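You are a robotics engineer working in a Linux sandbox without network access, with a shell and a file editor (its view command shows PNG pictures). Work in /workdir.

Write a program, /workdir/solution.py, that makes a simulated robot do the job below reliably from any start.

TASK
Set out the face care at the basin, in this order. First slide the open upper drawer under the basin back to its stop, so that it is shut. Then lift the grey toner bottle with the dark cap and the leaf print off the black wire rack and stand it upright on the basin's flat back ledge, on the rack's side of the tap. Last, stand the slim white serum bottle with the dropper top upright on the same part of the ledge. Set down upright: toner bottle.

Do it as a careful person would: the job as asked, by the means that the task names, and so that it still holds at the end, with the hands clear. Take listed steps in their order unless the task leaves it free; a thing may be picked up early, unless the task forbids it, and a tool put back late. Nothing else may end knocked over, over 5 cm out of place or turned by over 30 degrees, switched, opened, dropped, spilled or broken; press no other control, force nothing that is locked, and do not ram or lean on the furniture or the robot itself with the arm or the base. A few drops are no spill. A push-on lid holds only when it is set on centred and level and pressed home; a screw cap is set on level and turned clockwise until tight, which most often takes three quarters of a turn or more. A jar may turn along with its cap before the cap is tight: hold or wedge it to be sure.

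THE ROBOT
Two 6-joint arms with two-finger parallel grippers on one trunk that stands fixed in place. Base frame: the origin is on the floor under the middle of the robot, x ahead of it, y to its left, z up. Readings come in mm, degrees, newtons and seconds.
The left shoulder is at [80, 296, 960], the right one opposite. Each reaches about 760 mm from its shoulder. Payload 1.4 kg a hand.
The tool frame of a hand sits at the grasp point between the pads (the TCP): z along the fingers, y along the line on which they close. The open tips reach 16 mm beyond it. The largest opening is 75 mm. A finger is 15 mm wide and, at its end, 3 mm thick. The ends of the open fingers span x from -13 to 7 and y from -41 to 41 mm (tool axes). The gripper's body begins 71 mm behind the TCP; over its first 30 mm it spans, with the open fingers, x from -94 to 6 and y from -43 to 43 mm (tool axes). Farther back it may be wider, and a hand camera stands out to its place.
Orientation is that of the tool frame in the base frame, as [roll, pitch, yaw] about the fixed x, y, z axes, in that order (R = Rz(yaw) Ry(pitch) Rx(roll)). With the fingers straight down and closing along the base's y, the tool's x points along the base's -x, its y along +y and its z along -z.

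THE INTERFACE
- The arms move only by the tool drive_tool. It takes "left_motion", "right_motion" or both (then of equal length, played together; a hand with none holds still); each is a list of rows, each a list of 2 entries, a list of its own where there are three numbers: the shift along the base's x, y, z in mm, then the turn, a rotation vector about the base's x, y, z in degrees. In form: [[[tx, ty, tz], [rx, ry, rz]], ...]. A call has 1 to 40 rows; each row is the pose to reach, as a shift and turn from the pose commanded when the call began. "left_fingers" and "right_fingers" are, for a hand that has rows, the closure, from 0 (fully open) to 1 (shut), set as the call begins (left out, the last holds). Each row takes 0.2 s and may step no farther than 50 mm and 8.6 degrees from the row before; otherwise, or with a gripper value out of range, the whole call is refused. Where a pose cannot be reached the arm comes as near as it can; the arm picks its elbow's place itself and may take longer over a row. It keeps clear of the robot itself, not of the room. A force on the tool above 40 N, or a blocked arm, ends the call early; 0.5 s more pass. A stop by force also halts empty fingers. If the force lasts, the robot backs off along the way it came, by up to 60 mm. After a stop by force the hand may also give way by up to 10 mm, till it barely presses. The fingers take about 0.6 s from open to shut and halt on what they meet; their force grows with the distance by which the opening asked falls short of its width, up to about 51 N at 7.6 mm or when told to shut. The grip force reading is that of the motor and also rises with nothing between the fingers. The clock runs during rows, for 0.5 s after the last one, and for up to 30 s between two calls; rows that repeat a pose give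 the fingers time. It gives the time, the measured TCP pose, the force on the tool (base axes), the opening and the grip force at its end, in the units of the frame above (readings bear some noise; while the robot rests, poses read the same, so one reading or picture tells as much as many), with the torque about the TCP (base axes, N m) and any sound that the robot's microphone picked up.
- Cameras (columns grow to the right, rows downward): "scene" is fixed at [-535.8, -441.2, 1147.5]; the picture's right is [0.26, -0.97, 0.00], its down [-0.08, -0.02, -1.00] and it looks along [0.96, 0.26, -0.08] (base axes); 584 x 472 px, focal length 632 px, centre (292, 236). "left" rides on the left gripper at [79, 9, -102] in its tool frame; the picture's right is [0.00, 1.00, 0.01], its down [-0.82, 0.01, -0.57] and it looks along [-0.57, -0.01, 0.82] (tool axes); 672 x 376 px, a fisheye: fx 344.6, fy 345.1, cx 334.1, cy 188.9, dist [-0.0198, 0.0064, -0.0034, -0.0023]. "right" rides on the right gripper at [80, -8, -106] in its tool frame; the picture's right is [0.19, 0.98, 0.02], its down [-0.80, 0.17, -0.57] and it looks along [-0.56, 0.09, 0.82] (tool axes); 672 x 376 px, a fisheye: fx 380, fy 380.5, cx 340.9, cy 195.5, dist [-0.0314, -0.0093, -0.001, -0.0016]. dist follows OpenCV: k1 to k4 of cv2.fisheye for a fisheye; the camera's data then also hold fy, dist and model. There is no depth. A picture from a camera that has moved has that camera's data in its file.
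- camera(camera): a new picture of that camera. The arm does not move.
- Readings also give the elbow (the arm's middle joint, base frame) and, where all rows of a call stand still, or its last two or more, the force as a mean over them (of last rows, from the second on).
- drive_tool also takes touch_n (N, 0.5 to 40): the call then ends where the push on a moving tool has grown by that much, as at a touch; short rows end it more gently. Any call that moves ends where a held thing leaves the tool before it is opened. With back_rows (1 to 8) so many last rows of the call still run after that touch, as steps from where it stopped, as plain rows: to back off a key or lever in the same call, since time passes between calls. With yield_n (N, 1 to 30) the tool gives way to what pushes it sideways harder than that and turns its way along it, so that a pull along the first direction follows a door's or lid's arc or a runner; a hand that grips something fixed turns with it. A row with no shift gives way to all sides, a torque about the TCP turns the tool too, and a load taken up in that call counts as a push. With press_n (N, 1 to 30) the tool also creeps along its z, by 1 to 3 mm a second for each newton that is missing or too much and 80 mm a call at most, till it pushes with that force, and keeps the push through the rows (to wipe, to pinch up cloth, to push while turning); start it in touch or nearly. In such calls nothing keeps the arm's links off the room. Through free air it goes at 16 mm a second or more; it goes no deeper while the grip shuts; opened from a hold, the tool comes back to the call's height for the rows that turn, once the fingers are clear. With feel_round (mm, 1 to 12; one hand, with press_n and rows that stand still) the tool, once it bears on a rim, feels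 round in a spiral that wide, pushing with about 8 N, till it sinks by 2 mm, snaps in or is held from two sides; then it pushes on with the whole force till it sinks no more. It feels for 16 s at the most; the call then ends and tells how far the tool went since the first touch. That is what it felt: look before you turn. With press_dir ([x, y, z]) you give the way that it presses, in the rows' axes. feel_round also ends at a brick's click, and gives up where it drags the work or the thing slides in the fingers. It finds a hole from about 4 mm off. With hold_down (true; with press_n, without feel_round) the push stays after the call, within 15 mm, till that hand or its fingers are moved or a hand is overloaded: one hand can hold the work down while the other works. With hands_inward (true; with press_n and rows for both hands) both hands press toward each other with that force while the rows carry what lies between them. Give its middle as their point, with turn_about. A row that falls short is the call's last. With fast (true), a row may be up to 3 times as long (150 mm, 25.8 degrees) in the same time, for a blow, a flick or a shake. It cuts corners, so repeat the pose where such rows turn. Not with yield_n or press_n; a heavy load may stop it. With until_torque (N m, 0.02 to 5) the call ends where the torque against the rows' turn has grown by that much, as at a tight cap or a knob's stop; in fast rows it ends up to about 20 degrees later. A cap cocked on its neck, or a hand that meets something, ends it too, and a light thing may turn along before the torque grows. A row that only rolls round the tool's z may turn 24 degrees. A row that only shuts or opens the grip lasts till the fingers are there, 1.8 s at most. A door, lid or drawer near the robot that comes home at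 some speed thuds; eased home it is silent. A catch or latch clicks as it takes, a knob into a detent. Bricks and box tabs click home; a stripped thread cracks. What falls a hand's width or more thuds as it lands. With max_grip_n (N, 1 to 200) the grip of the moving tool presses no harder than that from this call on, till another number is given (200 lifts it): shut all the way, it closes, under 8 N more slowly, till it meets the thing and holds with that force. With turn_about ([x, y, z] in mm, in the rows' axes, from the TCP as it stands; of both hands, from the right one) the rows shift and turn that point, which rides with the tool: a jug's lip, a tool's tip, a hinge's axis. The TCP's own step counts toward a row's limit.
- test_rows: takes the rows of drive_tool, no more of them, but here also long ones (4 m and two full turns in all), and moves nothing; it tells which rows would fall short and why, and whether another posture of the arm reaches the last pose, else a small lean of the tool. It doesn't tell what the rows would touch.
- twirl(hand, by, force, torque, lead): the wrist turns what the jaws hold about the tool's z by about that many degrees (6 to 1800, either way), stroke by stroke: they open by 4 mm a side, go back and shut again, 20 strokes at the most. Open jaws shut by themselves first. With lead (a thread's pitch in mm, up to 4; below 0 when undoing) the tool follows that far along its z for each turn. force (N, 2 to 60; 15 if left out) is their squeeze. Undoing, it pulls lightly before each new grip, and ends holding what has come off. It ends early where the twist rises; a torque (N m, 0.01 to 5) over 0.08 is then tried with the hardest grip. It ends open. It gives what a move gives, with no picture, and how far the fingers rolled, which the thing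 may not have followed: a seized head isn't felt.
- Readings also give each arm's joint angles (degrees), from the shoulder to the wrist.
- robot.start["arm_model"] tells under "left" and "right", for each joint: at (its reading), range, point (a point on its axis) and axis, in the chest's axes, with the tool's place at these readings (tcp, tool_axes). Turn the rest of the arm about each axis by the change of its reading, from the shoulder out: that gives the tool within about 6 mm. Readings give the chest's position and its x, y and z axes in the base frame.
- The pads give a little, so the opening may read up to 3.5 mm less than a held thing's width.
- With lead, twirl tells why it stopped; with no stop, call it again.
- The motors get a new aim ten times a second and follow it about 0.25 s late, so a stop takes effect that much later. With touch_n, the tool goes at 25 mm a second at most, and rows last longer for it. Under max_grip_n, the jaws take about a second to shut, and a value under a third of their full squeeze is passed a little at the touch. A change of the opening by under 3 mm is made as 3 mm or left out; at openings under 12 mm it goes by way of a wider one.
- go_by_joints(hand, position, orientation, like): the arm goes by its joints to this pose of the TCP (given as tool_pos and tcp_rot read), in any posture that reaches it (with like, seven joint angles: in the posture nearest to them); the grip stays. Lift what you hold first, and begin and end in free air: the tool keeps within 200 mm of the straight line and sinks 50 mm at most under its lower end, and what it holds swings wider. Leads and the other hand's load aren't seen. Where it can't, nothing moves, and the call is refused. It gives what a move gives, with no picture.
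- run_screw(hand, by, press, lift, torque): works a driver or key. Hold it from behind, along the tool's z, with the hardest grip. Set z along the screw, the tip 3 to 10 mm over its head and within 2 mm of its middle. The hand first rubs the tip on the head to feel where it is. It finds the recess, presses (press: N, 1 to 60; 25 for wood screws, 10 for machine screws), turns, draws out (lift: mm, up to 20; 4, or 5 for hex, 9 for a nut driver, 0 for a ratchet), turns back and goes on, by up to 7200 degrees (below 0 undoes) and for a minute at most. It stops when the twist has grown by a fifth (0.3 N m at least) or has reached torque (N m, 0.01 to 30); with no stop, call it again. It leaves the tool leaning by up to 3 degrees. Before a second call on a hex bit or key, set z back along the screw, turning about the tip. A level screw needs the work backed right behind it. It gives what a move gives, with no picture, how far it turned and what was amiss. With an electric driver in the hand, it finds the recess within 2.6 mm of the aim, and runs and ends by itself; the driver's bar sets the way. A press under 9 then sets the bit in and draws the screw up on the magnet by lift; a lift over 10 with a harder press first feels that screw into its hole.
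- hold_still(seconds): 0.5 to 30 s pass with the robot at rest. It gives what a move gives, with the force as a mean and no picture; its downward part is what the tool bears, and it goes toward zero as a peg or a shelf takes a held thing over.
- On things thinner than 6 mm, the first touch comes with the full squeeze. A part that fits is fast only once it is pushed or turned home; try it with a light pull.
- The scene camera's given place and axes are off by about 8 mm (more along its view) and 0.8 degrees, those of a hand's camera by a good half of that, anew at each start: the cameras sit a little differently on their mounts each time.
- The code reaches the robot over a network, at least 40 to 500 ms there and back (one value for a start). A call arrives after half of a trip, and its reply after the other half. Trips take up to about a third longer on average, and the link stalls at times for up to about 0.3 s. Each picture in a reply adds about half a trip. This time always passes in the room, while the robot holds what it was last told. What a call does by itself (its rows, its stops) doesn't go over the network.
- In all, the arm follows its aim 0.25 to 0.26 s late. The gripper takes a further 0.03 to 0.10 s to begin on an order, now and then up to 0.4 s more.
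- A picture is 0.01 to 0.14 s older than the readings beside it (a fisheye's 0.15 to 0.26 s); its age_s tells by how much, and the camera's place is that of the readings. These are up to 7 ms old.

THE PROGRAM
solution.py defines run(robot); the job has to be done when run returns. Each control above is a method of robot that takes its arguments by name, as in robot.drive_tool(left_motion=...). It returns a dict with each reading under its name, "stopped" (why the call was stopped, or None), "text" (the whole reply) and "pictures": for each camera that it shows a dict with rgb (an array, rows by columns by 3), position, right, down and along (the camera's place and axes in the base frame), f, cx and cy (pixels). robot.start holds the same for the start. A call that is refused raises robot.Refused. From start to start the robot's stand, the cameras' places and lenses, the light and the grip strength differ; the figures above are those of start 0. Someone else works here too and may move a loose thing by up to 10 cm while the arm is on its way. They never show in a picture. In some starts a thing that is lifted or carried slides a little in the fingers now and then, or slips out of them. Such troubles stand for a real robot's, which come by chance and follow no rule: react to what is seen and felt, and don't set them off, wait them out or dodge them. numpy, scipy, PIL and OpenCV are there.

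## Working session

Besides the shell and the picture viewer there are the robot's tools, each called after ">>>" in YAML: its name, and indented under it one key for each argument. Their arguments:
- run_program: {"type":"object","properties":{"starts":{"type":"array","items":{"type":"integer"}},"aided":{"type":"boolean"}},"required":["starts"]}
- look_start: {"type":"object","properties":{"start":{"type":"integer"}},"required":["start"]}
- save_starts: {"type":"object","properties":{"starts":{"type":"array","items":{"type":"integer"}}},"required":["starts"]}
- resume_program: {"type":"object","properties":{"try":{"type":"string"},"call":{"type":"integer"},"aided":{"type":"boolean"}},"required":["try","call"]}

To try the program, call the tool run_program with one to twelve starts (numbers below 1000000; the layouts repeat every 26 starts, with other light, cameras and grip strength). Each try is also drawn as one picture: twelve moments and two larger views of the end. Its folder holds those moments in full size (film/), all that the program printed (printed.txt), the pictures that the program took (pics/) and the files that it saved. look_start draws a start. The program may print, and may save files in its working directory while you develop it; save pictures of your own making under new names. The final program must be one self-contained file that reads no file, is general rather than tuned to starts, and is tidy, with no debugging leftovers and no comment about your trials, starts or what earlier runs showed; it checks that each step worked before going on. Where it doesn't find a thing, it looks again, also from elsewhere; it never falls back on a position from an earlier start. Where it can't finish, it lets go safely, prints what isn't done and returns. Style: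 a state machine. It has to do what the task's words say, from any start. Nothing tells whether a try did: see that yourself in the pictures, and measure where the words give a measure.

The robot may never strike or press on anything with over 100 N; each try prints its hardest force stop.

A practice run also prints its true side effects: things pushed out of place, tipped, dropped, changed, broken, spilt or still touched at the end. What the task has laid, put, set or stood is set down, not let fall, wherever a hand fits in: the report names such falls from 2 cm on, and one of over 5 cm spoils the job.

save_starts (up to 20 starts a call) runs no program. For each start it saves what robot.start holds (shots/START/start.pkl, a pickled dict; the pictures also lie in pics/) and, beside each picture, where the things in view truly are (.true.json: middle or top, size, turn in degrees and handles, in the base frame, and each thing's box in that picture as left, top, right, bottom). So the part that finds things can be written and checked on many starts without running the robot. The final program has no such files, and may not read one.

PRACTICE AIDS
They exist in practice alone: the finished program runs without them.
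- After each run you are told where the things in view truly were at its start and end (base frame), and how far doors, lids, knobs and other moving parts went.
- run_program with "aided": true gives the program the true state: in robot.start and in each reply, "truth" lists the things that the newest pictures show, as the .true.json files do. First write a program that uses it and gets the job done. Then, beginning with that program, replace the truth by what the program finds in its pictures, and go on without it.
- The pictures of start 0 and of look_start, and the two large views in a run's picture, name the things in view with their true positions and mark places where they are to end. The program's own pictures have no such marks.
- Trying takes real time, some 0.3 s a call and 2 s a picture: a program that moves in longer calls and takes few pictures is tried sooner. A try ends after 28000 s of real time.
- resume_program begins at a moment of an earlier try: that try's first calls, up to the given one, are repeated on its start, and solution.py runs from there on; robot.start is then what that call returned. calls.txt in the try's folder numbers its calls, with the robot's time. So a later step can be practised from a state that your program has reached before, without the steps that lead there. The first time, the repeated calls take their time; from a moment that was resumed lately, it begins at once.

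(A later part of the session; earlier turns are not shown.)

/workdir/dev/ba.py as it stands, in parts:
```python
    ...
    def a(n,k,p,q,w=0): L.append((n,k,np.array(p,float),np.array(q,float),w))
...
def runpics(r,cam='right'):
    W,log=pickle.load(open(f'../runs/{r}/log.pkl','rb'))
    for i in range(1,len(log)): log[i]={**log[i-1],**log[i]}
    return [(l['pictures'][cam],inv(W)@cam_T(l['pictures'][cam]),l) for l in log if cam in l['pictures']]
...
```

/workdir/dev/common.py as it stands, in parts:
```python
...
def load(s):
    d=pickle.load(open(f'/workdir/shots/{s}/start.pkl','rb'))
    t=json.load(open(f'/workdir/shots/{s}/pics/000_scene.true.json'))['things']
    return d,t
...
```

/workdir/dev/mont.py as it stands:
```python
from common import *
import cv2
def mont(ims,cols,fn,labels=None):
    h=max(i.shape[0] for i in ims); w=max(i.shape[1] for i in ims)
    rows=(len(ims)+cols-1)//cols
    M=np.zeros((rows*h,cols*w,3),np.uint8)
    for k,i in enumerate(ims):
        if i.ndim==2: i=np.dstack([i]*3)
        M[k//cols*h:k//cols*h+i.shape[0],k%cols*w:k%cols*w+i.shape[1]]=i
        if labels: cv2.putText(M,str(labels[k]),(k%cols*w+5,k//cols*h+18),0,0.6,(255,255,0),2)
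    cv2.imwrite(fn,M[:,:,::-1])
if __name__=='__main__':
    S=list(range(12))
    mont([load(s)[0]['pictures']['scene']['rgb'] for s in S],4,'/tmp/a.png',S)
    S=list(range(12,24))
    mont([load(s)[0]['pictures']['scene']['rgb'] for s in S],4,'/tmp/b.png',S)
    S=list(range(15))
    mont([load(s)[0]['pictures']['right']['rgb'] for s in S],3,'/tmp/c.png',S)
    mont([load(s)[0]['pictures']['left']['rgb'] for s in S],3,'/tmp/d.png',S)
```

```bash
cd /workdir; cat dev/vis0.py; cat dev/ba.py
```

```text
import numpy as np, cv2
from scipy.spatial.transform import Rotation as Rot
inv=np.linalg.inv
def frame(R,p):
    M=np.eye(4); M[:3,:3]=R; M[:3,3]=p; return M
def nudge(v): return frame(Rot.from_rotvec(v[3:],degrees=True).as_matrix(),v[:3])
def diff(A,B):
    M=inv(A)@B
    return np.r_[M[:3,3],Rot.from_matrix(M[:3,:3]).as_rotvec(degrees=True)]
def into(M,X): return (X-M[:3,3])@M[:3,:3]
def unit(v): return v/(np.linalg.norm(v,axis=-1,keepdims=True)+1e-9)
class Edges:
    def __init__(s,L,step=8,counts=None):
        P=[];D=[];B=[];W=[];I=[];s.counts=[]
        for i,(n,k,a,b,w) in enumerate(L):
            c=counts[i] if counts else max(2,int(np.linalg.norm(a-b)/step)); s.counts.append(c)
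            P.append(a+np.outer((np.arange(c)+.5)/c,b-a)); D+=[unit(b-a)]*c
            B+=[w if k=='edge' else (0,0,0)]*c; W+=[0 if k=='edge' else w]*c; I+=[i]*c
        s.P=np.vstack(P); s.D=np.array(D); s.B=np.array(B,float); s.W=np.array(W,float); s.I=np.array(I)
def finger_mask(view,mount,gap,grow=15):
    m=np.zeros(view.gray.shape,np.uint8)
    polys=[[(-5,s*gap/2,15),(5,s*(gap/2+3),15),(6,s*(gap/2+10),-12),(7,s*(gap/2+25),-48),(7,s*(gap/2+26),-72),(-70,s*gap/2,-72)] for s in (1,-1)]
    polys.append([(7,-60,-62),(7,45,-62),(7,45,-100),(7,-60,-100)])
    for p in polys:
        p=np.array(p,float); X=np.vstack([np.linspace(a,b,8) for a,b in zip(p,np.roll(p,-1,0))])
        cv2.fillPoly(m,[view.pixel(into(mount,X)).round().astype(np.int32)],1)
    return cv2.dilate(m,cv2.getStructuringElement(cv2.MORPH_ELLIPSE,(2*grow+1,)*2))>0
class View:
    def __init__(s,p):
        s.p=p; s.rgb=p['rgb']; s.f=p['f']
        s.gray=np.log(s.rgb.astype(np.float32).mean(2)+12)
        s.free=np.ones(s.gray.shape,bool); s.free[:4]=s.free[-4:]=False; s.free[:,:4]=s.free[:,-4:]=False
        s._dist=None; s._maps={}
    def pixel(s,X):
        p=s.p; x,y,z=X[...,0],X[...,1],X[...,2]
        if 'dist' in p:
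            r=np.hypot(x,y)+1e-6; th=np.arctan2(r,z); k=p['dist']; t2=np.minimum(th,1.25)**2
            g=th*(1+t2*(k[0]+t2*(k[1]+t2*(k[2]+t2*k[3]))))/r
        else: g=1/np.maximum(z,1e-2)
        return np.stack([p['cx']+p['f']*g*x,p['cy']+p.get('fy',p['f'])*g*y],-1)
    def cells(s,uv):
        h,w=s.gray.shape
        return np.clip(uv[...,1]+.5,0,h-1).astype(int),np.clip(uv[...,0]+.5,0,w-1).astype(int)
    def sample(s,uv,im=None):
        uv=uv.astype(np.float32)
        return cv2.remap(s.gray if im is None else im,uv.reshape(len(uv),-1,2),None,cv2.INTER_LINEAR,borderMode=cv2.BORDER_REPLICATE).reshape(uv.shape[:-1]+(() if im is None else im.shape[2:]))
    def distances(s):
        if s._dist is None:
            yy,xx=np.mgrid[-8:9,-8:9]; R=[];S=[]
            for a in np.arange(12)*np.pi/12:
                n=xx*np.cos(a)+yy*np.sin(a); t=-xx*np.sin(a)+yy*np.cos(a)
                def at(o):
                    k=np.exp(-(n-o)**2/(2*.6**2)-t**2/(2*3.**2)); return cv2.filter2D(s.gray,-1,(k/k.sum()).astype(np.float32))
                c,l,r,ll,rr=at(0),at(-2),at(2),at(-5),at(5)
                R.append(np.maximum(np.minimum(l,r)-c,np.minimum(ll,rr)-c-.25)); S.append(r-l)
            R=np.array(R);S=np.array(S); top=np.abs(S).max(0); peak=cv2.dilate(top,np.ones((3,3)))
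            found=np.concatenate([(R>.03)&(R>.7*R.max(0)),(S>.1)&(S>.92*peak),(-S>.1)&(-S>.92*peak)])&s.free
            s.found=found
            s._dist=np.array([cv2.distanceTransform((~f).astype(np.uint8),cv2.DIST_L2,3) for f in found])
        return s._dist
    def maps(s,tol):
        if tol not in s._maps:
            G=np.maximum(0,1-s.distances()/tol); k=int(4*tol+21)
            s._maps[tol]=np.array([g-cv2.blur(g,(k,k)) for g in G])*s.free
        return s._maps[tol]
    def score(s,E,Rs,ps,tol):
        M=s.maps(tol); out=[]
        P,D,B=(a.astype(np.float32) for a in (E.P,E.D,E.B))
        for i in range(0,len(Rs),2000):
            R=Rs[i:i+2000].astype(np.float32); V=P-ps[i:i+2000,None].astype(np.float32); X=V@R
            uv=s.pixel(X); t=s.pixel(X+D@R)-uv
            sign=np.einsum('hnk,nk->hn',V,np.cross(D,B))<0
            k=np.rint(np.arctan2(t[...,0],-t[...,1])*12/np.pi).astype(int)
            k=np.where(E.W>0,k%12,12+(k+12*sign)%24)
            wt=np.minimum(1,np.hypot(t[...,0],t[...,1])*np.linalg.norm(V,axis=-1)/s.f)
            out.append((M[(k,)+s.cells(uv)]*wt).sum(1))
        return np.concatenate(out)
    def search(s,E,pose,sig,rng,n=3000,tols=(12,12,6,6,3)):
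        C=np.zeros((1,6)); sp=np.array(sig,float)
        for i,tol in enumerate(tols):
            V=np.vstack([C,C[rng.integers(len(C),size=n)]+rng.normal(size=(n,6))*sp*.5**i])
            sc=s.score(E,pose[:3,:3]@Rot.from_rotvec(V[:,3:],degrees=True).as_matrix(),pose[:3,3]+V[:,:3]@pose[:3,:3].T,tol)-.2*((V/sig)**2).sum(1)
            C=V[np.argsort(-sc)[:20]]
        return pose@nudge(C[0]),sc.max()
    def measure(s,E,pose,reach):
        X=into(pose,E.P); uv=s.pixel(X)
        t=s.pixel(into(pose,E.P+E.D))-uv; dist=np.linalg.norm(X,axis=1)
        idx=np.flatnonzero(s.free[s.cells(uv)]&(np.linalg.norm(t,axis=1)*dist/s.f>.25))
        if len(idx)==0: return idx,uv[idx],uv[idx],np.zeros(0),0
        uv=uv[idx]; t=unit(t[idx]); n=np.c_[-t[:,1],t[:,0]]
        sign=np.sign(np.einsum('nk,nk->n',(E.P-pose[:3,3]),np.cross(E.D,E.B)))[idx]
        line=E.W[idx]>0; half=np.where(line,E.W[idx]*s.f/dist[idx]/2,0)
        o=np.arange(-reach,reach+.1,.5)
        def prof(extra):
            g=uv[:,None,None]+(o[None,:]+extra[:,None])[:,:,None,None]*n[:,None,None]+np.arange(-3,4,1.5)[None,None,:,None]*t[:,None,None]
            return s.sample(g).mean(2)
        a,b,c,d=prof(-half-1.5),prof(-np.maximum(half-1.2,0)),prof(np.maximum(half-1.2,0)),prof(half+1.5)
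        lo=np.minimum(a-b,d-c)
        resp=np.where(line[:,None],np.minimum((a-b+d-c)/2,2*lo),(np.exp(d)-np.exp(a))*sign[:,None]/np.exp(d).mean(1,keepdims=True)*.5)
        pk=(resp[:,1:-1]>=resp[:,:-2])&(resp[:,1:-1]>resp[:,2:])
        sc=np.where(pk,resp[:,1:-1],-1)*np.exp(-.5*(o[1:-1]/reach)**2)
        j=sc.argmax(1)+1; r=np.arange(len(j)); y0,y1,y2=resp[r,j-1],resp[r,j],resp[r,j+1]
        ok=sc.max(1)>.025
        off=o[j]+.25*(y0-y2)/np.minimum(y0-2*y1+y2,-1e-9)
        return idx[ok],(uv+off[:,None]*n)[ok],n[ok],np.minimum(1,y1/.1)[ok],len(idx)
    def fit(s,E,pose,prior,sig,reaches=(6,4,3,2),noise=1.):
        for reach in reaches:
            idx,tg,n,w,seen=s.measure(E,pose,reach)
            res=lambda M:((s.pixel(into(M,E.P[idx]))-tg)*n).sum(1)
            for it in range(4):
                r=res(pose); J=np.array([(res(pose@nudge(e*.01))-r)*100 for e in np.eye(6)]).T
                ww=w/(1+(r/(reach*.3))**2)**2/noise**2
                H=J.T@(J*ww[:,None])+np.diag(1/np.square(sig))
                pose=pose@nudge(-np.linalg.solve(H,J.T@(ww*r)+diff(prior,pose)/np.square(sig)))
        r=res(pose)
        return pose,int((np.abs(r)<1).sum()),seen,H
from common import *
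from mont import mont
from scipy.ndimage import gaussian_filter1d, map_coordinates
from scipy.optimize import least_squares
inv=np.linalg.inv
P0=dict(yw=68,z1=55,z2=355,z0=-245,xa=-200,xb=400,xc=100,xd=-500,xl=-545,ya=-150,
 bx0=-447,bx1=103,by0=-375,by1=60,bz=-75,bz1=-3,bxb=100,byb=-372,
 rx0=36,rx1=194,ry0=-35,rzt=187,rzb=161,ry0b=-35,
 dx0=-432,dx1=90,dy0=-440,dy1=-422,dz=-87,hx0=-315,hx1=-28,hy0=-468,hy1=-424,hz=-85,hzb=-100,cx=90,cy=-345,sy=40,sz=340,szt=362)
if os.path.exists('P.json'): P0.update(json.load(open('P.json')))
def model(P):
    g=type('o',(),P); L=[]
    def a(n,k,p,q,w=0): L.append((n,k,np.array(p,float),np.array(q,float),w))
    a('h1','line',(g.xl+10,g.yw,g.z1),(600,g.yw,g.z1),2)
    a('h2','line',(230,g.yw,g.z2),(600,g.yw,g.z2),2)
    a('h0','line',(120,g.yw,g.z0),(420,g.yw,g.z0),2)
    a('va','line',(g.xa,g.yw,65),(g.xa,g.yw,325),2)
    a('vb','line',(g.xb,g.yw,65),(g.xb,g.yw,345),2)
    a('vc','line',(g.xc,g.yw,5),(g.xc,g.yw,50),2)
    a('vd','line',(g.xd,g.yw,0),(g.xd,g.yw,50),2)
    a('corner','line',(g.xl,g.yw,0),(g.xl,g.yw,330),2)
    a('l1','line',(g.xl,55,g.z1),(g.xl,-330,g.z1),2)
    a('l2','line',(g.xl,20,g.z2),(g.xl,-330,g.z2),2)
    a('la','line',(g.xl,g.ya,65),(g.xl,g.ya,345),2)
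    a('rtf','line',(g.rx0+12,g.ry0,g.rzt),(g.rx1-12,g.ry0,g.rzt),5)
    a('rbf','line',(g.rx0+12,g.ry0,g.rzb),(g.rx1-12,g.ry0,g.rzb),4)
    for x in (g.rx0,g.rx1):
        a('rts','line',(x,g.ry0+12,g.rzt),(x,50,g.rzt),5)
        a('rbs','line',(x,g.ry0+12,g.rzb),(x,50,g.rzb),4)
    a('bl','edge',(g.bx0,g.by0+25,g.bz1),(g.bx0,g.by1-25,g.bz1),(1,0,-1))
    a('bb','edge',(g.bx0+25,g.by1,g.bz1),(g.bx1-25,g.by1,g.bz1),(0,-1,-1))
    a('br','edge',(g.bxb,g.by0+25,g.bz),(g.bxb,g.by1-25,g.bz),(-.1,0,1))
    a('bf','edge',(g.bx0+25,g.byb,g.bz),(g.bx1-25,g.byb,g.bz),(0,.1,1))
    a('hb','edge',(g.hx0,g.hy1,g.hz),(g.hx1,g.hy1,g.hz),(0,-1,-1))
    a('hf','edge',(g.hx0,g.hy0,g.hzb),(g.hx1,g.hy0,g.hzb),(0,.1,1))
    a('hl','edge',(g.hx0,g.hy0,g.hz),(g.hx0,g.hy1,g.hz),(1,0,0))
    a('hr','edge',(g.hx1,g.hy0,g.hz),(g.hx1,g.hy1,g.hz),(-1,0,0))
    return L
def draw(p,Tc,L,k=1,gam=.7):
    im=cv2.resize(((p['rgb']/255.)**gam*255).astype(np.uint8),None,fx=k,fy=k,interpolation=cv2.INTER_CUBIC)
    for n,kind,a,b,w in L:
        X=np.linspace(a,b,int(np.linalg.norm(a-b)/8)+2)
        ok=((X-Tc[:3,3])@Tc[:3,2])>10
        for u,v in (proj(p,Tc,X)[ok]+.5)*k-.5:
            if 0<=u<im.shape[1]-1 and 0<=v<im.shape[0]-1: im[int(v):int(v)+2,int(u):int(u)+2]=(255,0,0) if kind=='line' else (0,200,0)
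    return im[::-1,::-1].copy() if 'dist' in p else im
def runpics(r,cam='right'):
    W,log=pickle.load(open(f'../runs/{r}/log.pkl','rb'))
    for i in range(1,len(log)): log[i]={**log[i-1],**log[i]}
    return [(l['pictures'][cam],inv(W)@cam_T(l['pictures'][cam]),l) for l in log if cam in l['pictures']]
if __name__=='__main__':
    L=model(P0); ims=[]
    for r in ['004_start0','004_start10']:
        v=runpics(r)
        for i in [1,2,-5,-2]: ims.append(draw(v[i][0],v[i][1],L))
    for s in [0,8,9,14]:
        d,t=load(s); p=d['pictures']['scene']; ims.append(draw(p,inv(room_of(t))@cam_T(p),L))
    mont(ims,3,'/tmp/a.png')
```

```bash
cd /workdir; cat dev/col0.py; cat dev/exp2.py; cat dev/common.py; cat dev/mont.py
```

```text
HANDB=np.array([(0,0,10,6),(-8,0,-10,15),(-18,0,-35,25),(-12,24,-66,22),(-12,-24,-66,22),(-62,22,-72,28),(-62,-22,-72,28),(-44,0,-110,32),(-44,0,-160,36),(91,-8,-114,23),(30,-4,-120,10)],float)
def balls(q,hand='right'):
    s=SIDE[hand]
    A=T(rot('z',s*q[0]),[60,-300*s,960])@T(rot('y',q[1]),[20,0,0]); B=A@T(rot('y',q[2]),[0,0,264]); C=B@T(rot('y',q[3]),[-60,0,245])
    M=C@T(rot('x',s*(q[4]-90)),[0,0,74])@T(rot('z',s*q[5]),[0,0,0])@T(np.eye(3),WR)
    out=[]
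    for F,b in ((M,HANDB),(C,np.array([(0,0,0,38),(-58,0,74,36)])),(B,np.array([(0,0,0,50),(-60,0,70,35),(-60,0,130,35),(-60,0,190,35)])),(A,np.array([(0,0,130,42),(0,0,200,42)]))):
        out.append(np.c_[b[:,:3]@F[:3,:3].T+F[:3,3],b[:,3]])
    return np.vstack(out)
def boxd(X,B):
    d=np.maximum(B[None,:,0::2]-X[:,None],X[:,None]-B[None,:,1::2])
    return np.linalg.norm(np.maximum(d,0),axis=2)+np.minimum(d.max(2),0)
BASE=np.array([(-60,175,-415,415,830,893),(-70,70,-70,70,0,830),(-60,10,-35,35,890,1700)],float)
def drawer_plan(W,hand,K=np.array([80,80,80,10,10,10.])):
    Wi=inv(W); out=[]
    for x in (-260,-200,-140,-90,-40,30):
      for h in (60,75,90,105,120,135):
        for p in (10,20,30,40,50,60,70):
          for r in (-90,-45,0,45,90):
            cl=1e9; comp=0
            for op in (110,0,-30):
                y=(-378 if x<-20 else -350)-op
                M=W@tool((x,y,-115),h,p,r)@T(np.eye(3),[0,0,-16 if x>-20 else -5]); q=ik(M,hand)
                if q is None or q[2]<35 or (q<LO+8).any() or (q>HI-8).any(): cl=-1e9; break
                if op<0: continue
                b=balls(q,hand); X=b[:,:3]@Wi[:3,:3].T+Wi[:3,3]
                R=np.array([(-455,98,-366,76,-75,0),(-900,-320,-1500,-500,-900,1200),(130,450,-360,0,-900,-120)],float)
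                D=np.array([(-445,88,-350-op,0,-800,-90),(-315,-13,-378-op,0,-106,-90)],float)
                cl=min(cl,(boxd(X,R)-b[:,3:]).min()+10,(boxd(X[3:],D)-b[3:,3:]).min()+10,(boxd(b[:,:3],BASE)-b[:,3:]).min())
                if op==0:
                    J=np.array([(fk(q+e*.01,hand)[:3,3]-M[:3,3])/np.radians(.01) for e in np.eye(6)]).T/1000
                    defl=Wi[:3,:3]@(J@(J.T@W[:3,1]*-20/K))*1000
            if cl>20: out.append((np.hypot(defl[0],defl[2])+.5*abs(defl[1]),x,h,p,r,round(cl),defl))
    return sorted(out,key=lambda a:a[0])
def route(a,qb,W,other):
    Wi=inv(W); qa=ik(a.cmd,a.h); rng=np.random.default_rng(0)
    R=np.array([(-455,98,-366,76,-800,0),(-900,-320,-1500,-500,-900,1200),(130,450,-360,0,-900,-120),(-445,88,-430,0,-800,-90),(-315,-13,-458,0,-106,-90),(-1000,1000,30,200,-900,1000),(190,300,-90,80,-200,1000),(30,190,-20,80,155,340),(-250,-150,-120,30,0,150)],float)
    def cl(q):
        b=balls(q,a.h); X=b[:,:3]@Wi[:3,:3].T+Wi[:3,3]
        return min((boxd(X,R)-b[:,3:]).min(),(boxd(b[:,:3],BASE)-b[:,3:]).min(),(np.linalg.norm(b[:,None,:3]-other[:,:3],axis=2)-b[:,3:]-other[:,3]).min())
    need=min(30,cl(qa)-2,cl(qb)-2); print('need',need)
    ok=lambda p,q:all(cl(x)>=need for x in np.linspace(p,q,20))
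    if ok(qa,qb): return [qb]
    for i in range(400):
        v=np.clip((qa+qb)/2+rng.normal(size=6)*min(40,10+i*.3),LO+10,HI-10)
        if v[2]>30 and cl(v)>need and ok(qa,v) and ok(v,qb): return [v,qb]
def run(robot):
    W=room_of(robot.start['truth']); arms={h:Arm(robot,h) for h in SIDE}
    log=[robot.start]
    for a in arms.values(): a.log=log
    try:
        a=arms['right']; G=a.cmd.copy(); G[2,3]+=70; a.line(G)
        a.joint(W@tool((20,-230,150),125,45)); a.shot()
        for f in (.3,.6,1.):
            a.send([a.cmd]*3,fingers=f); a.shot()
        a.joint(W@tool((0,-400,100),170,95)); a.shot()
        plans={h:drawer_plan(W,h) for h in SIDE}
        h='left' if plans['left'] and (len(plans['right'])<60) else 'right'
        _,x,hd,p,r,_,defl=plans[h][0]; print(h,plans[h][0])
        if h=='left': a.joint(W@tool((120,-230,200),125,45))
        o=arms['left' if h=='right' else 'right']; a=arms[h]
        at=lambda op:W@tool((x,(-378 if x<-20 else -350)-op,-115),hd,p,r)@T(np.eye(3),[0,0,-16 if x>-20 else -5])
        for q in route(a,ik(at(120),h),W,balls(ik(o.cmd,o.h),o.h)): a.joint(fk(q,h),fingers=1.)
        a.shot()
        for op in range(105,-50,-15):
            a.line(at(op),step=5); print('   op',op,'tcp',(inv(W)@a.pose())[:3,3],'F',W[:3,:3].T@a.last[h+'_force'],'drawer',(get(a.last['truth'],'upper vanity drawer') or {}).get('now'))
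            if a.last['stopped']: break
        a.shot(); a.shot('scene')
        a.cmd=a.pose() if a.last['stopped'] else a.cmd
        a.line(at(100),step=15); a.shot(); a.shot('scene')
    finally:
        pickle.dump((W,log),open('log.pkl','wb'))
import pickle, json, numpy as np, glob, os
np.set_printoptions(precision=1,suppress=True,linewidth=200)
def load(s):
    d=pickle.load(open(f'/workdir/shots/{s}/start.pkl','rb'))
    t=json.load(open(f'/workdir/shots/{s}/pics/000_scene.true.json'))['things']
    return d,t
def get(t,name,zmin=-1e9,zmax=1e9):
    for x in t:
        if x['name']==name:
            c=x.get('centre',x.get('top'))
            if zmin<c[2]<zmax: return x
def starts():
    return sorted(int(os.path.basename(p)) for p in glob.glob('/workdir/shots/*'))
import cv2
from scipy.spatial.transform import Rotation as Rot
def Rz(a):
    a=np.radians(a); return np.array([[np.cos(a),-np.sin(a),0],[np.sin(a),np.cos(a),0],[0,0,1]])
def T(R,p):
    M=np.eye(4); M[:3,:3]=R; M[:3,3]=p; return M
def room_of(t):
    """room->base from truth; yaw refined with far points"""
    L=get(t,'basin ledge'); o=np.array(L['top'])
    dr=get(t,'upper vanity drawer')
    yaw=L['yaw']
    if dr is not None:
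        h=np.array(dr['handles'][0])-o
        yaw=np.degrees(np.arctan2(h[1],h[0])-np.arctan2(-383.5-dr['now'],-124.0))
    return T(Rz(yaw),o)
def cam_T(p):
    R=np.array([p['right'],p['down'],p['along']]).T
    u,_,v=np.linalg.svd(R); return T(u@v,p['position'])
def proj(p,Tc,X):
    Xc=(X-Tc[:3,3])@Tc[:3,:3]
    if 'dist' in p:
        r=np.hypot(Xc[...,0],Xc[...,1])+1e-9; th=np.arctan2(r,Xc[...,2]); k=p['dist']; t2=np.minimum(th,1.35)**2
        td=th*(1+t2*(k[0]+t2*(k[1]+t2*(k[2]+t2*k[3]))))
        return np.stack([p['cx']+p['f']*td*Xc[...,0]/r,p['cy']+p['fy']*td*Xc[...,1]/r],-1)
    z=np.maximum(Xc[...,2],1e-3)
    return np.stack([p['cx']+p['f']*Xc[...,0]/z,p['cy']+p['f']*Xc[...,1]/z],-1)
def rect(p,Tc,X):
    uv=proj(p,Tc,X).astype(np.float32)
    return cv2.remap(p['rgb'],uv[...,0],uv[...,1],cv2.INTER_CUBIC)
def grid(im,x0,y0,sx,sy,step=50):
    im=im.copy(); h,w=im.shape[:2]
    for x in range(-2000,2000,step):
        u=int(round((x-x0)*sx))
        if 0<=u<w:
            cv2.line(im,(u,0),(u,8),(255,0,0)); im[::8,u]=(255,0,0)
            cv2.putText(im,str(x),(u-12,20),0,0.35,(255,0,0))
        v=int(round((x-y0)*sy))
        if 0<=v<h:
            im[v,::8]=(255,0,0); cv2.putText(im,str(x),(2,v-2),0,0.35,(255,0,0))
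    return im
from common import *
import cv2
def mont(ims,cols,fn,labels=None):
    h=max(i.shape[0] for i in ims); w=max(i.shape[1] for i in ims)
    rows=(len(ims)+cols-1)//cols
    M=np.zeros((rows*h,cols*w,3),np.uint8)
    for k,i in enumerate(ims):
        if i.ndim==2: i=np.dstack([i]*3)
        M[k//cols*h:k//cols*h+i.shape[0],k%cols*w:k%cols*w+i.shape[1]]=i
        if labels: cv2.putText(M,str(labels[k]),(k%cols*w+5,k//cols*h+18),0,0.6,(255,255,0),2)
    cv2.imwrite(fn,M[:,:,::-1])
if __name__=='__main__':
    S=list(range(12))
    mont([load(s)[0]['pictures']['scene']['rgb'] for s in S],4,'/tmp/a.png',S)
    S=list(range(12,24))
    mont([load(s)[0]['pictures']['scene']['rgb'] for s in S],4,'/tmp/b.png',S)
    S=list(range(15))
    mont([load(s)[0]['pictures']['right']['rgb'] for s in S],3,'/tmp/c.png',S)
    mont([load(s)[0]['pictures']['left']['rgb'] for s in S],3,'/tmp/d.png',S)
```

```bash
cd /workdir; cat dev/ba3.py; cat dev/P3.json; echo; cat dev/fba2.py; cat dev/F2.json; echo; cat dev/armerr.py; cat dev/exp3.py
```

```text
from ba2 import *
import ba
from fba2 import F,fmodel
P=dict(P0); 
for k in ('z1','z2','z0','bz','bz1','rzt','rzb','hz','hzb'): P[k]+=4
P.update(bx1=97,by0=-365,ya=-225,ux=43,ud=12,uy=-15.7,tr=53,tb=81,sr=58,sb=60,st=74.5,sy=45,szt=362)
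if os.path.exists('P3.json'): P.update(json.load(open('P3.json')))
def model3(P,it=None):
    L=ba.model(P); g=type('o',(),P)
    def a(n,k,p,q,w=0): L.append((n,k,np.array(p,float),np.array(q,float),w))
    for k in range(12): a('up','line',(g.ux+k*g.ud,g.uy,g.rzb+7),(g.ux+k*g.ud,g.uy,g.rzt-5),3.5)
    if it is not None and 'bot' in it:
        for (c,size),(r,z0,z1) in zip(it['bot'],((g.tr,g.tb,100),(g.sr,g.sb,g.st))):
            H=size[2]; r=r*size[0]/200; c=c-[0,0,H/2]; Z=np.array([0,0,H/100.])
            d=unit((c-it['eye'])*[1,1,0]); s=np.array([d[1],-d[0],0])
            for k in (1,-1): a('cs','edge',c+k*r*s+Z*(z0+3),c+k*r*s+Z*(z1-3),k*s)
            if it['eye'][2]<(c+Z*z0)[2]:
                a('ct','edge',c-d*(r-1)+Z*z1-s*3,c-d*(r-1)+Z*z1+s*3,(0,0,1))
                a('cb','edge',c-d*r+Z*z0-s*3,c-d*r+Z*z0+s*3,(0,0,-1))
    return L
if __name__=='__main__':
    runs=['004_start0','004_start10']+[f'006_start{s}' for s in (2,7,12,16,23)]
    its=items(runs,starts()); E=Edges(ba.model(P),15)
    old=pickle.load(open('poses3.pkl','rb')) if os.path.exists('poses3.pkl') else {}
    for r in runs:
        W,log=pickle.load(open(f'../runs/{r}/log.pkl','rb')); corr=np.eye(4); first=True
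        for it in its:
            if it['n'].startswith(r+'_'):
                it['bot']=[(into(W,np.array(b['centre'])),b['size']) for b in (get(log[0]['truth'],n,900) for n in ('face toner bottle','face serum bottle'))]
                if it['n'] in old: it['pose']=old[it['n']]; continue
                pr=it['prior']@corr; sig=it['sig'] if first else [3,3,3,.7,.7,.7]
                M,sc=it['v'].search(E,pr,sig,rng,n=1000); it['v']._maps={}; it['v']._dist=None; it['v'].found=None
                it['pose'],a,b,H=it['v'].fit(E,M,pr,sig)
                if first: corr=inv(it['prior'])@it['pose']
                first=False
    o1=pickle.load(open('poses.pkl','rb'))
    for it in its:
        if 'pose' not in it: it['pose']=old.get(it['n'],T(np.eye(3),[0,0,4])@o1[it['n']])
    free='yw z1 z2 z0 xa xb xc xd xl ya bx0 by1 bz bz1 bxb byb rx0 rx1 ry0 rzt rzb hx0 hx1 hy0 hy1 hz hzb ux ud uy tr tb sr sb st'.split()
    for reach in (6,4,3,2,2):
        A=np.eye(len(free))/100; gg=np.zeros(len(free)); keep=[]; R=[];N=[]
        for it in its:
            M=it['pose']; v=it['v']; it['eye']=M[:3,3].copy(); L=model3(P,it); E=Edges(L,8); idx,tg,n,w,seen=v.measure(E,M,reach)
            res=lambda M,Y:((v.pixel(into(M,Y[idx]))-tg)*n).sum(1); r=res(M,E.P)
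            Jc=np.array([(res(M@nudge(e*.01),E.P)-r)*100 for e in np.eye(6)]).T
            Jp=np.array([(res(M,Edges(model3({**P,k:P[k]+.01},it),8,E.counts).P)-r)*100 for k in free]).T
            names=np.array([l[0] for l in L])[E.I[idx]]
            ww=w/(1+(r/np.where(np.isin(names,['cs','ct','cb']),3,reach*.3))**2)**2; S=1/np.square(it['sig']); R.append(r); N.append(names)
            Hc=inv(Jc.T@(Jc*ww[:,None])+np.diag(S)); gc=Jc.T@(ww*r)+diff(it['prior'],M)*S; B=Jp.T@(Jc*ww[:,None])
            A+=Jp.T@(Jp*ww[:,None])-B@Hc@B.T; gg+=Jp.T@(ww*r)-B@Hc@gc; keep.append((Hc,gc,B))
        dp=-np.linalg.solve(A,gg)
        for k,d in zip(free,dp): P[k]+=float(d)
        for it,(Hc,gc,B) in zip(its,keep): it['pose']=it['pose']@nudge(-Hc@(gc+B.T@dp)); it['C']=Hc
    print({k:round(P[k],1) for k in free})
    R=np.concatenate(R);N=np.concatenate(N)
    for n in np.unique(N): print(n,(N==n).sum(),round(np.median(np.abs(R[N==n])),2),end='; ')
    json.dump(P,open('P3.json','w')); pickle.dump({it['n']:it['pose'] for it in its},open('poses3.pkl','wb')); pickle.dump({it['n']:it['C'] for it in its},open('cov3.pkl','wb'))
{"yw": 68.53419631377787, "z1": 54.759972875236976, "z2": 354.5356920296578, "z0": -245.10565200966494, "xa": -196.26603747359817, "xb": 404.12313728816025, "xc": 103.49612803364569, "xd": -496.2821739509379, "xl": -548.8336356202879, "ya": -231.49434747186854, "bx0": -447.7210331717147, "bx1": 97, "by0": -365, "by1": 64.3289565892971, "bz": -70.03430281519594, "bz1": -0.3909828579728133, "bxb": 97.80984227747925, "byb": -367.92558910060575, "rx0": 35.82849203672644, "rx1": 189.4351049234567, "ry0": -23.408078649277556, "rzt": 187.6545732907838, "rzb": 163.14987900810928, "ry0b": -35.0, "dx0": -432.0, "dx1": 90.0, "dy0": -440.0, "dy1": -422.0, "dz": -87.0, "hx0":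 -310.0752191694006, "hx1": -9.21980196082265, "hy0": -463.53209951206605, "hy1": -420.4606473170599, "hz": -85.11245347979313, "hzb": -100.83158173173062, "cx": 90.0, "cy": -345.0, "sy": 45, "sz": 340.0, "szt": 362, "ux": 47.08176050242466, "ud": 11.851422176385709, "uy": -22.804321038819158, "tr": 51.0975187437472, "tb": 82.53911361655665, "sr": 62.80603250355547, "sb": 60.69877108579818, "st": 75.64916525991859}
from ba2 import *
F=dict(xi0=-9,xi1=-42,yi0=0,yi1=0,t0=1.7,t1=5.3,t2=8,t3=16.7,tip=12,zb=-65.7,xo=9.5,xo1=9.5,xo2=9.5,xo3=11.4,xb=11.4)
if os.path.exists('F2.json'): F.update(json.load(open('F2.json')))
def fmodel(F,gap=75):
    g=type('o',(),F); L=[]
    def a(n,p,q,w): L.append((n,'edge',np.array(p,float),np.array(q,float),w))
    for s in (1,-1):
        y=lambda t:s*(gap/2+t)
        if gap>10: a('in',(g.xi0,y(g.yi0),8),(g.xi1,y(g.yi1),-40),(0,-s,0))
        a('o1',(g.xo,y(g.t0),10),(g.xo1,y(g.t1),-8),(0,s,0))
        a('o2',(g.xo2,y(g.t2),-20),(g.xo3,y(g.t3),-46),(0,s,0))
        a('tip',(g.xo,y(g.t0-1.8),g.tip),(g.xo,y(g.t0-.6),g.tip),(0,0,1))
    a('bar',(g.xb,-gap/2+16,g.zb),(g.xb,-gap/2+30,g.zb),(0,0,1))
    return L
if __name__=='__main__':
    G=[]; sig=np.array([3,3,6,.4,.4,.4])
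    for s in starts():
        d=load(s)[0]
        for h in ('right','left'): G.append(dict(vs=[(View(d['pictures'][h]),d[h+'_finger_gap'])],prior=inv(tool_of(d,h))@cam_T(d['pictures'][h])))
    for r in sys.argv[1:]:
        v=runpics(r)[1:5]; G.append(dict(vs=[(View(p),l['right_finger_gap']) for p,M,l in v],prior=inv(tool_of(v[0][2]))@cam_T(v[0][0])))
    E=Edges(fmodel(F),3)
    for g in G:
        v=g['vs'][0][0]; g['pose'],sc=v.search(E,g['prior'],sig,rng,n=800); v._maps={}; v._dist=v.found=None
    free=list(F)
    for reach in (6,6,6,4,4,4,3,3,3,2,2,2,2):
        A=np.eye(len(free))/4; gg=np.zeros(len(free)); keep=[]; R=[]
        for g in G:
            M=g['pose']; r=[];Jc=[];Jp=[];ww=[]
            for v,gap in g['vs']:
                E=Edges(fmodel(F,gap),2); idx,tg,n,w,seen=v.measure(E,M,reach)
                res=lambda M,Y:((v.pixel(into(M,Y[idx]))-tg)*n).sum(1); r0=res(M,E.P); r.append(r0)
                Jc.append(np.array([(res(M@nudge(e*.01),E.P)-r0)*100 for e in np.eye(6)]).T)
                Jp.append(np.array([(res(M,Edges(fmodel({**F,k:F[k]+.01},gap),2,E.counts).P)-r0)*100 for k in free]).T)
                ww.append(w/(1+(r0/(reach*.3))**2)**2*(3 if len(g['vs'])>1 else 1))
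            r,Jc,Jp,ww=map(np.concatenate,(r,Jc,Jp,ww)); S=1/sig**2; R.append(np.median(np.abs(r)))
            Hc=inv(Jc.T@(Jc*ww[:,None])+np.diag(S)); gc=Jc.T@(ww*r)+diff(g['prior'],M)*S; B=Jp.T@(Jc*ww[:,None])
            A+=Jp.T@(Jp*ww[:,None])-B@Hc@B.T; gg+=Jp.T@(ww*r)-B@Hc@gc; keep.append((Hc,gc,B))
        dp=-np.linalg.solve(A,gg)
        for k,d in zip(free,dp): F[k]+=float(d)
        for g,(Hc,gc,B) in zip(G,keep): g['pose']=g['pose']@nudge(-Hc@(gc+B.T@dp))
    print(np.median(R),np.round(R[-3:],2).tolist()); print({k:(round(F[k],2),round(float(s),1)) for k,s in zip(F,np.sqrt(np.diag(inv(A))))})
    json.dump(F,open('F2.json','w'))
    D=np.array([diff(it['prior'],it['pose']) for it in G]); print(D.mean(0).round(2).tolist(),D.std(0).round(2).tolist())
    for g in G[-3:]:
        for v,gap in g['vs']:
            M,a,b,H=v.fit(Edges(fmodel(F,gap),2),g['pose'],g['prior'],sig); print(gap,a,b,inv(M)[:3,3])
{"xi0": -11.416574950834294, "xi1": -53.51539922813613, "yi0": -0.12538765951420386, "yi1": 2.4641952039413915, "t0": 3.9370921549479885, "t1": 6.998112940372526, "t2": 10.52044781782047, "t3": 19.823529126520235, "tip": 15.70373921901592, "zb": -64.88041574617395, "xo": 7.098635820382748, "xo1": 7.248170670777725, "xo2": 7.903074317619667, "xo3": 9.299440140038024, "xb": 10.382006204594306}
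from ba3 import *
from lib0 import fk
poses=pickle.load(open('poses3.pkl','rb')); cov=pickle.load(open('cov3.pkl','rb'))
for r in ['004_start0','004_start10']+[f'006_start{s}' for s in (2,7,12,16,23)]:
    W,log=pickle.load(open(f'../runs/{r}/log.pkl','rb')); v=runpics(r)
    p,_,l=v[1]; pr=inv(tool_of(l))@cam_T(p); sig=[3,3,6,.4,.4,.4]; V=View(p); E=Edges(fmodel(F),2)
    mount=V.fit(E,V.search(E,pr,sig,rng,n=800)[0],pr,sig)[0]
    Q=[np.delete(l['right_joint angles'],2) for p,M,l in v[1:]]; Ms=[poses[f'{r}_{i}'] for i in range(1,len(v))]
    Ws=[np.linalg.cholesky(inv(cov[f'{r}_{i}']+np.diag(np.square([1,1,1,.2,.2,.2])))).T for i in range(1,len(v))]
    def errs(x,tool=False):
        out=[]
        for q,M,(p,_,l) in zip(Q,Ms,v[1:]):
            A=inv(W)@fk(q+x)@inv(fk(q))@tool_of(l)
            out.append(diff(A,M@inv(mount)) if tool else diff(A@mount,M))
        return out
    s=least_squares(lambda x:np.concatenate([w@e for w,e in zip(Ws,errs(x))]+[x/2]),np.zeros(6),loss='soft_l1')
    e=np.array(errs(s.x,True)); print(r,s.x.round(2).tolist(),'raw tool err',np.mean(errs(0*s.x,True),0),'resid',np.median(np.abs(e),0).round(2).tolist())
    if r in('006_start7','006_start2'): print(np.c_[e,Q])
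import builtins
def run(robot):
    W=room_of(robot.start['truth']); a=Arm(robot); a.log.append(robot.start)
    try:
        G=a.cmd.copy(); G[2,3]+=70; a.line(G)
        for p,h,pi in [((60,-250,160),130,50),((110,-170,235),110,35),((40,-130,255),80,25),((120,-110,260),100,25),((170,-100,255),110,25),((125,-70,260),95,15),((60,-70,265),75,10),((78,-35,272),85,10),((80,-5,274),85,10),((90,-100,260),100,20),((30,-130,170),110,25),((10,-60,125),110,15),((0,-130,120),120,45),((0,-350,100),160,80)]:
            for dh,dp in ((0,0),(5,-5),(10,-10),(20,-10),(25,-15)):
                q=ik(W@tool(p,h+dh,pi+dp))
                if q is not None and q[2]>35:
                    a.joint(fk(q)); a.shot(); break
    finally:
        pickle.dump((W,a.log),open('log.pkl','wb'))
def print(*a): builtins.print(*a,file=open('out.txt','a'))
```

```bash
cd /workdir/dev; python -c "
from mont import *
S=list(range(26))
ims=[cv2.resize(load(s)[0]['pictures']['scene']['rgb'],(330,267),interpolation=cv2.INTER_AREA) for s in S]
mont(ims,6,'/tmp/a.png',S)
"; ls ../runs/006_start12/pics ../runs/006_start12
```

```text
../runs/006_start12:
calls.txt
film
film.png
log.pkl
out.txt
pics
printed.txt
solution.py

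../runs/006_start12/pics:
000_left.json
000_left.png
000_right.json
000_right.png
000_scene.json
000_scene.png
004_right.json
004_right.png
006_right.json
006_right.png
009_right.json
009_right.png
012_right.json
012_right.png
014_right.json
014_right.png
017_right.json
017_right.png
020_right.json
020_right.png
022_right.json
022_right.png
025_right.json
025_right.png
027_right.json
027_right.png
030_right.json
030_right.png
032_right.json
032_right.png
035_right.json
035_right.png
037_right.json
037_right.png
```

View /tmp/a.png

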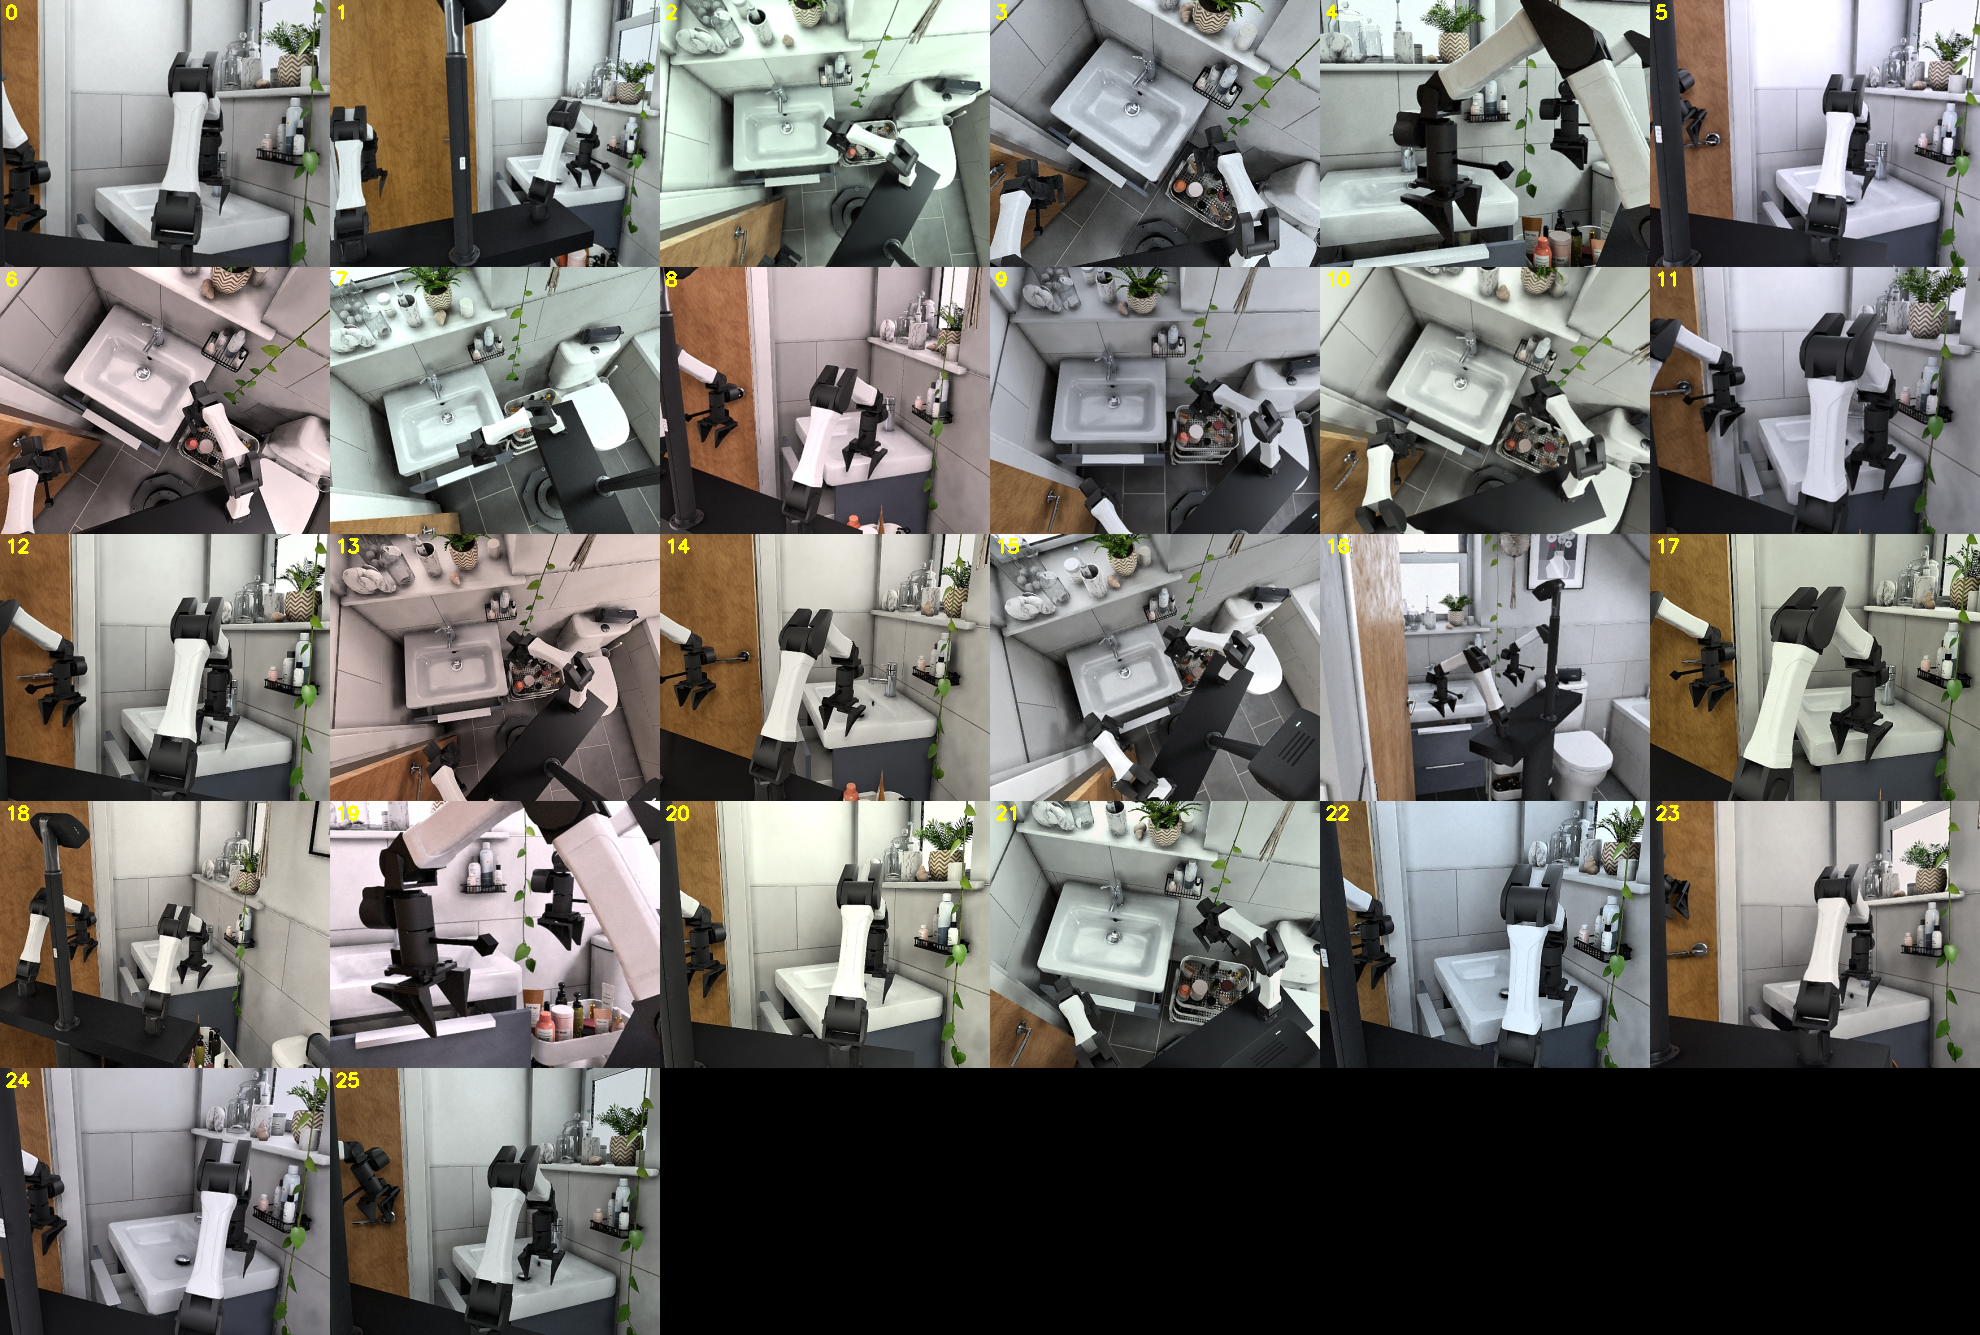

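```bash
cd /workdir/dev; python -c "
from ba import *
v=runpics('006_start12')
mont([p['rgb'][::-1,::-1] for p,M,l in v[1:13]],3,'/tmp/a.png',list(range(1,13)))
"; cat ba2.py | head -30; cat tab.py; cat ../shots/0/pics/000_scene.true.json | head -c 2500
```

```text
from ba import *
from vis0 import *
import sys,time
rng=np.random.default_rng(0)
def tool_of(l,h='right'): return T(Rot.from_euler('xyz',l[h+'_tcp_rot'],degrees=True).as_matrix(),l[h+'_tool_pos'])
def items(runs,scenes):
    out=[]
    for s in scenes:
        d,t=load(s); p=d['pictures']['scene']
        out.append(dict(n=f's{s}',v=View(p),prior=inv(room_of(t))@cam_T(p),sig=[7,7,12,.7,.7,.7]))
    for r in runs:
        for i,(p,M,l) in enumerate(runpics(r)):
            if i==0: continue
            v=View(p); v.free&=~finger_mask(v,inv(tool_of(l))@cam_T(p),l['right_finger_gap'])
            out.append(dict(n=f'{r}_{i}',v=v,prior=M,sig=[8,8,8,2.5,2.5,2.5],l=l))
    return out
def bundle(its,model,P,free,reach,step=8,psig=30):
    E=Edges(model(P),step); dP=[]
    for k in free:
        Q=dict(P); Q[k]+=1; dP.append(Edges(model(Q),step,E.counts).P-E.P)
    ms=[it['v'].measure(E,it['pose'],reach) for it in its]
    X=E.P.copy()
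    for rep in range(4):
        A=np.eye(len(free))/psig**2; g=np.zeros(len(free)); keep=[]; allr=[];alli=[]
        for it,(idx,tg,n,w,seen) in zip(its,ms):
            res=lambda M,Y:((it['v'].pixel(into(M,Y[idx]))-tg)*n).sum(1)
            M=it['pose']; r=res(M,X); allr.append(r); alli.append(E.I[idx])
            Jc=np.array([(res(M@nudge(e*.01),X)-r)*100 for e in np.eye(6)]).T
            Jp=np.array([(res(M,X+d*.01)-r)*100 for d in dP]).T
            ww=w/(1+(r/(reach*.3))**2)**(2 if reach<5 else 1); S=1/np.square(it['sig'])
from common import *
for s in starts():
    d,t=load(s)
    L=get(t,'basin ledge'); dr=get(t,'upper vanity drawer')
    sc=d['pictures']['scene']
    print(s,'ledge',L['top'],L['size'],L['yaw'],'dr',dr['now'],dr['handles'],'L',d['left_tool_pos'],'R',d['right_tool_pos'],'cam',np.array(sc['position']),np.round(sc['along'],2).tolist(),sc['f'],sc['rgb'].shape)
print()
for s in starts():
    d,t=load(s)
    L=get(t,'basin ledge'); o=np.array(L['top']); a=np.radians(L['yaw'])
    R=np.array([[np.cos(a),-np.sin(a),0],[np.sin(a),np.cos(a),0],[0,0,1]])
    f=lambda p:R.T@(np.array(p)-o)
    print(s,'robot',f([0,0,0]),-L['yaw'],'cam',f(d['pictures']['scene']['position']))
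    for x in sorted(t,key=lambda x:x['name']):
        c=x.get('centre',x.get('top'))
        if s<2 or (c[2]>1000 and 'bottle' in x['name']):
            print('    ',x['name'],f(c),x.get('size'),(x['yaw']-L['yaw'])%360 if 'yaw' in x else '', [f(h) for h in x.get('handles',[])],x.get('now',''))
{"time_s": 0.0, "things": [{"name": "upper vanity drawer", "centre": [488.0, -54.0, 599.0], "handles": [[362.0, 14.0, 754.0]], "moves": "slides", "axis": [-0.66, 0.75, 0.0], "now": 80.0, "shut_open": [0.0, 290.0], "box": [136, 377, 237, 433]}, {"name": "face toner bottle", "centre": [536.0, -504.0, 1071.0], "size": [41.0, 41.0, 119.0], "yaw": -159.0, "tilt": 0, "foot_top_z": [1011.0, 1130.0], "box": [490, 206, 507, 281]}, {"name": "basin ledge", "top": [573.0, -417.0, 847.0], "size": [160.0, 90.0], "yaw": -139.0}, {"name": "face serum bottle", "centre": [443.0, -533.0, 1073.0], "size": [25.0, 25.0, 125.0], "yaw": -152.0, "tilt": 0, "foot_top_z": [1011.0, 1136.0], "box": [519, 204, 539, 290]}, {"name": "pothos vine", "centre": [362.0, -546.0, 834.0], "moves": "turns", "axis": [0.66, -0.75, 0.0], "pivot": [366.0, -549.0, 1027.0], "now": 0.0, "shut_open": [-25.0, 25.0], "box": [514, 302, 560, 472]}, {"name": "travel shampoo bottle", "centre": [525.0, -455.0, 1045.0], "size": [30.0, 30.0, 68.0], "yaw": -129.0, "tilt": 0, "foot_top_z": [1011.0, 1079.0], "box": [462, 237, 482, 280]}, {"name": "basin plug", "centre": [606.0, -192.0, 785.0], "moves": "slides", "axis": [0.0, 0.0, -1.0], "now": -0.0, "shut_open": [0.0, 18.0]}, {"name": "self tan tube", "centre": [288.0, -398.0, 625.0], "size": [65.0, 40.0, 157.0], "yaw": -164.0, "tilt": 0, "foot_top_z": [546.0, 703.0]}, {"name": "hair oil bottle pump", "centre": [221.0, -498.0, 707.0], "moves": "slides", "axis": [0.0, 0.0, -1.0], "now": -0.0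, "shut_open": [0.0, 14.0]}, {"name": "micellar water bottle", "centre": [493.0, -524.0, 1096.0], "size": [43.0, 43.0, 170.0], "yaw": -159.0, "tilt": 0, "foot_top_z": [1011.0, 1181.0], "box": [504, 173, 537, 286]}, {"name": "basin mixer collar", "centre": [706.0, -303.0, 959.0], "handles": [[706.0, -303.0, 959.0]], "moves": "turns", "axis": [0.0, 0.0, -1.0], "pivot": [706.0, -303.0, 947.0], "now": 90.0, "shut_open": [0.0, 90.0], "box": [386, 284, 402, 297]}, {"name": "face toner bottle", "centre": [226.0, -315.0, 621.0], "size": [51.0, 51.0, 150.0], "yaw": -169.0, "tilt": 0, "foot_top_z": [546.0, 696.0]}, {"name": "pothos vine", "centre": [364.0, -546.0, 1102.0], "moves": "turns", "axis": [0.66, -0.75, 0.0], "pivot": [367.0, -548.0, 1247.0], "now": 0.0, "shut_open": [-25.0, 25.0], "box": [519, 120, 574, 318]}, {"name": "basin tap lever", "centre": [708.0, -300.0, 986.0], "handles": [[729.0, -262.0, 980.0]], "moves": "turns", "axis": [0.88, -0.48, 0.0], "pivot": [697.0, -320.0, 97
```

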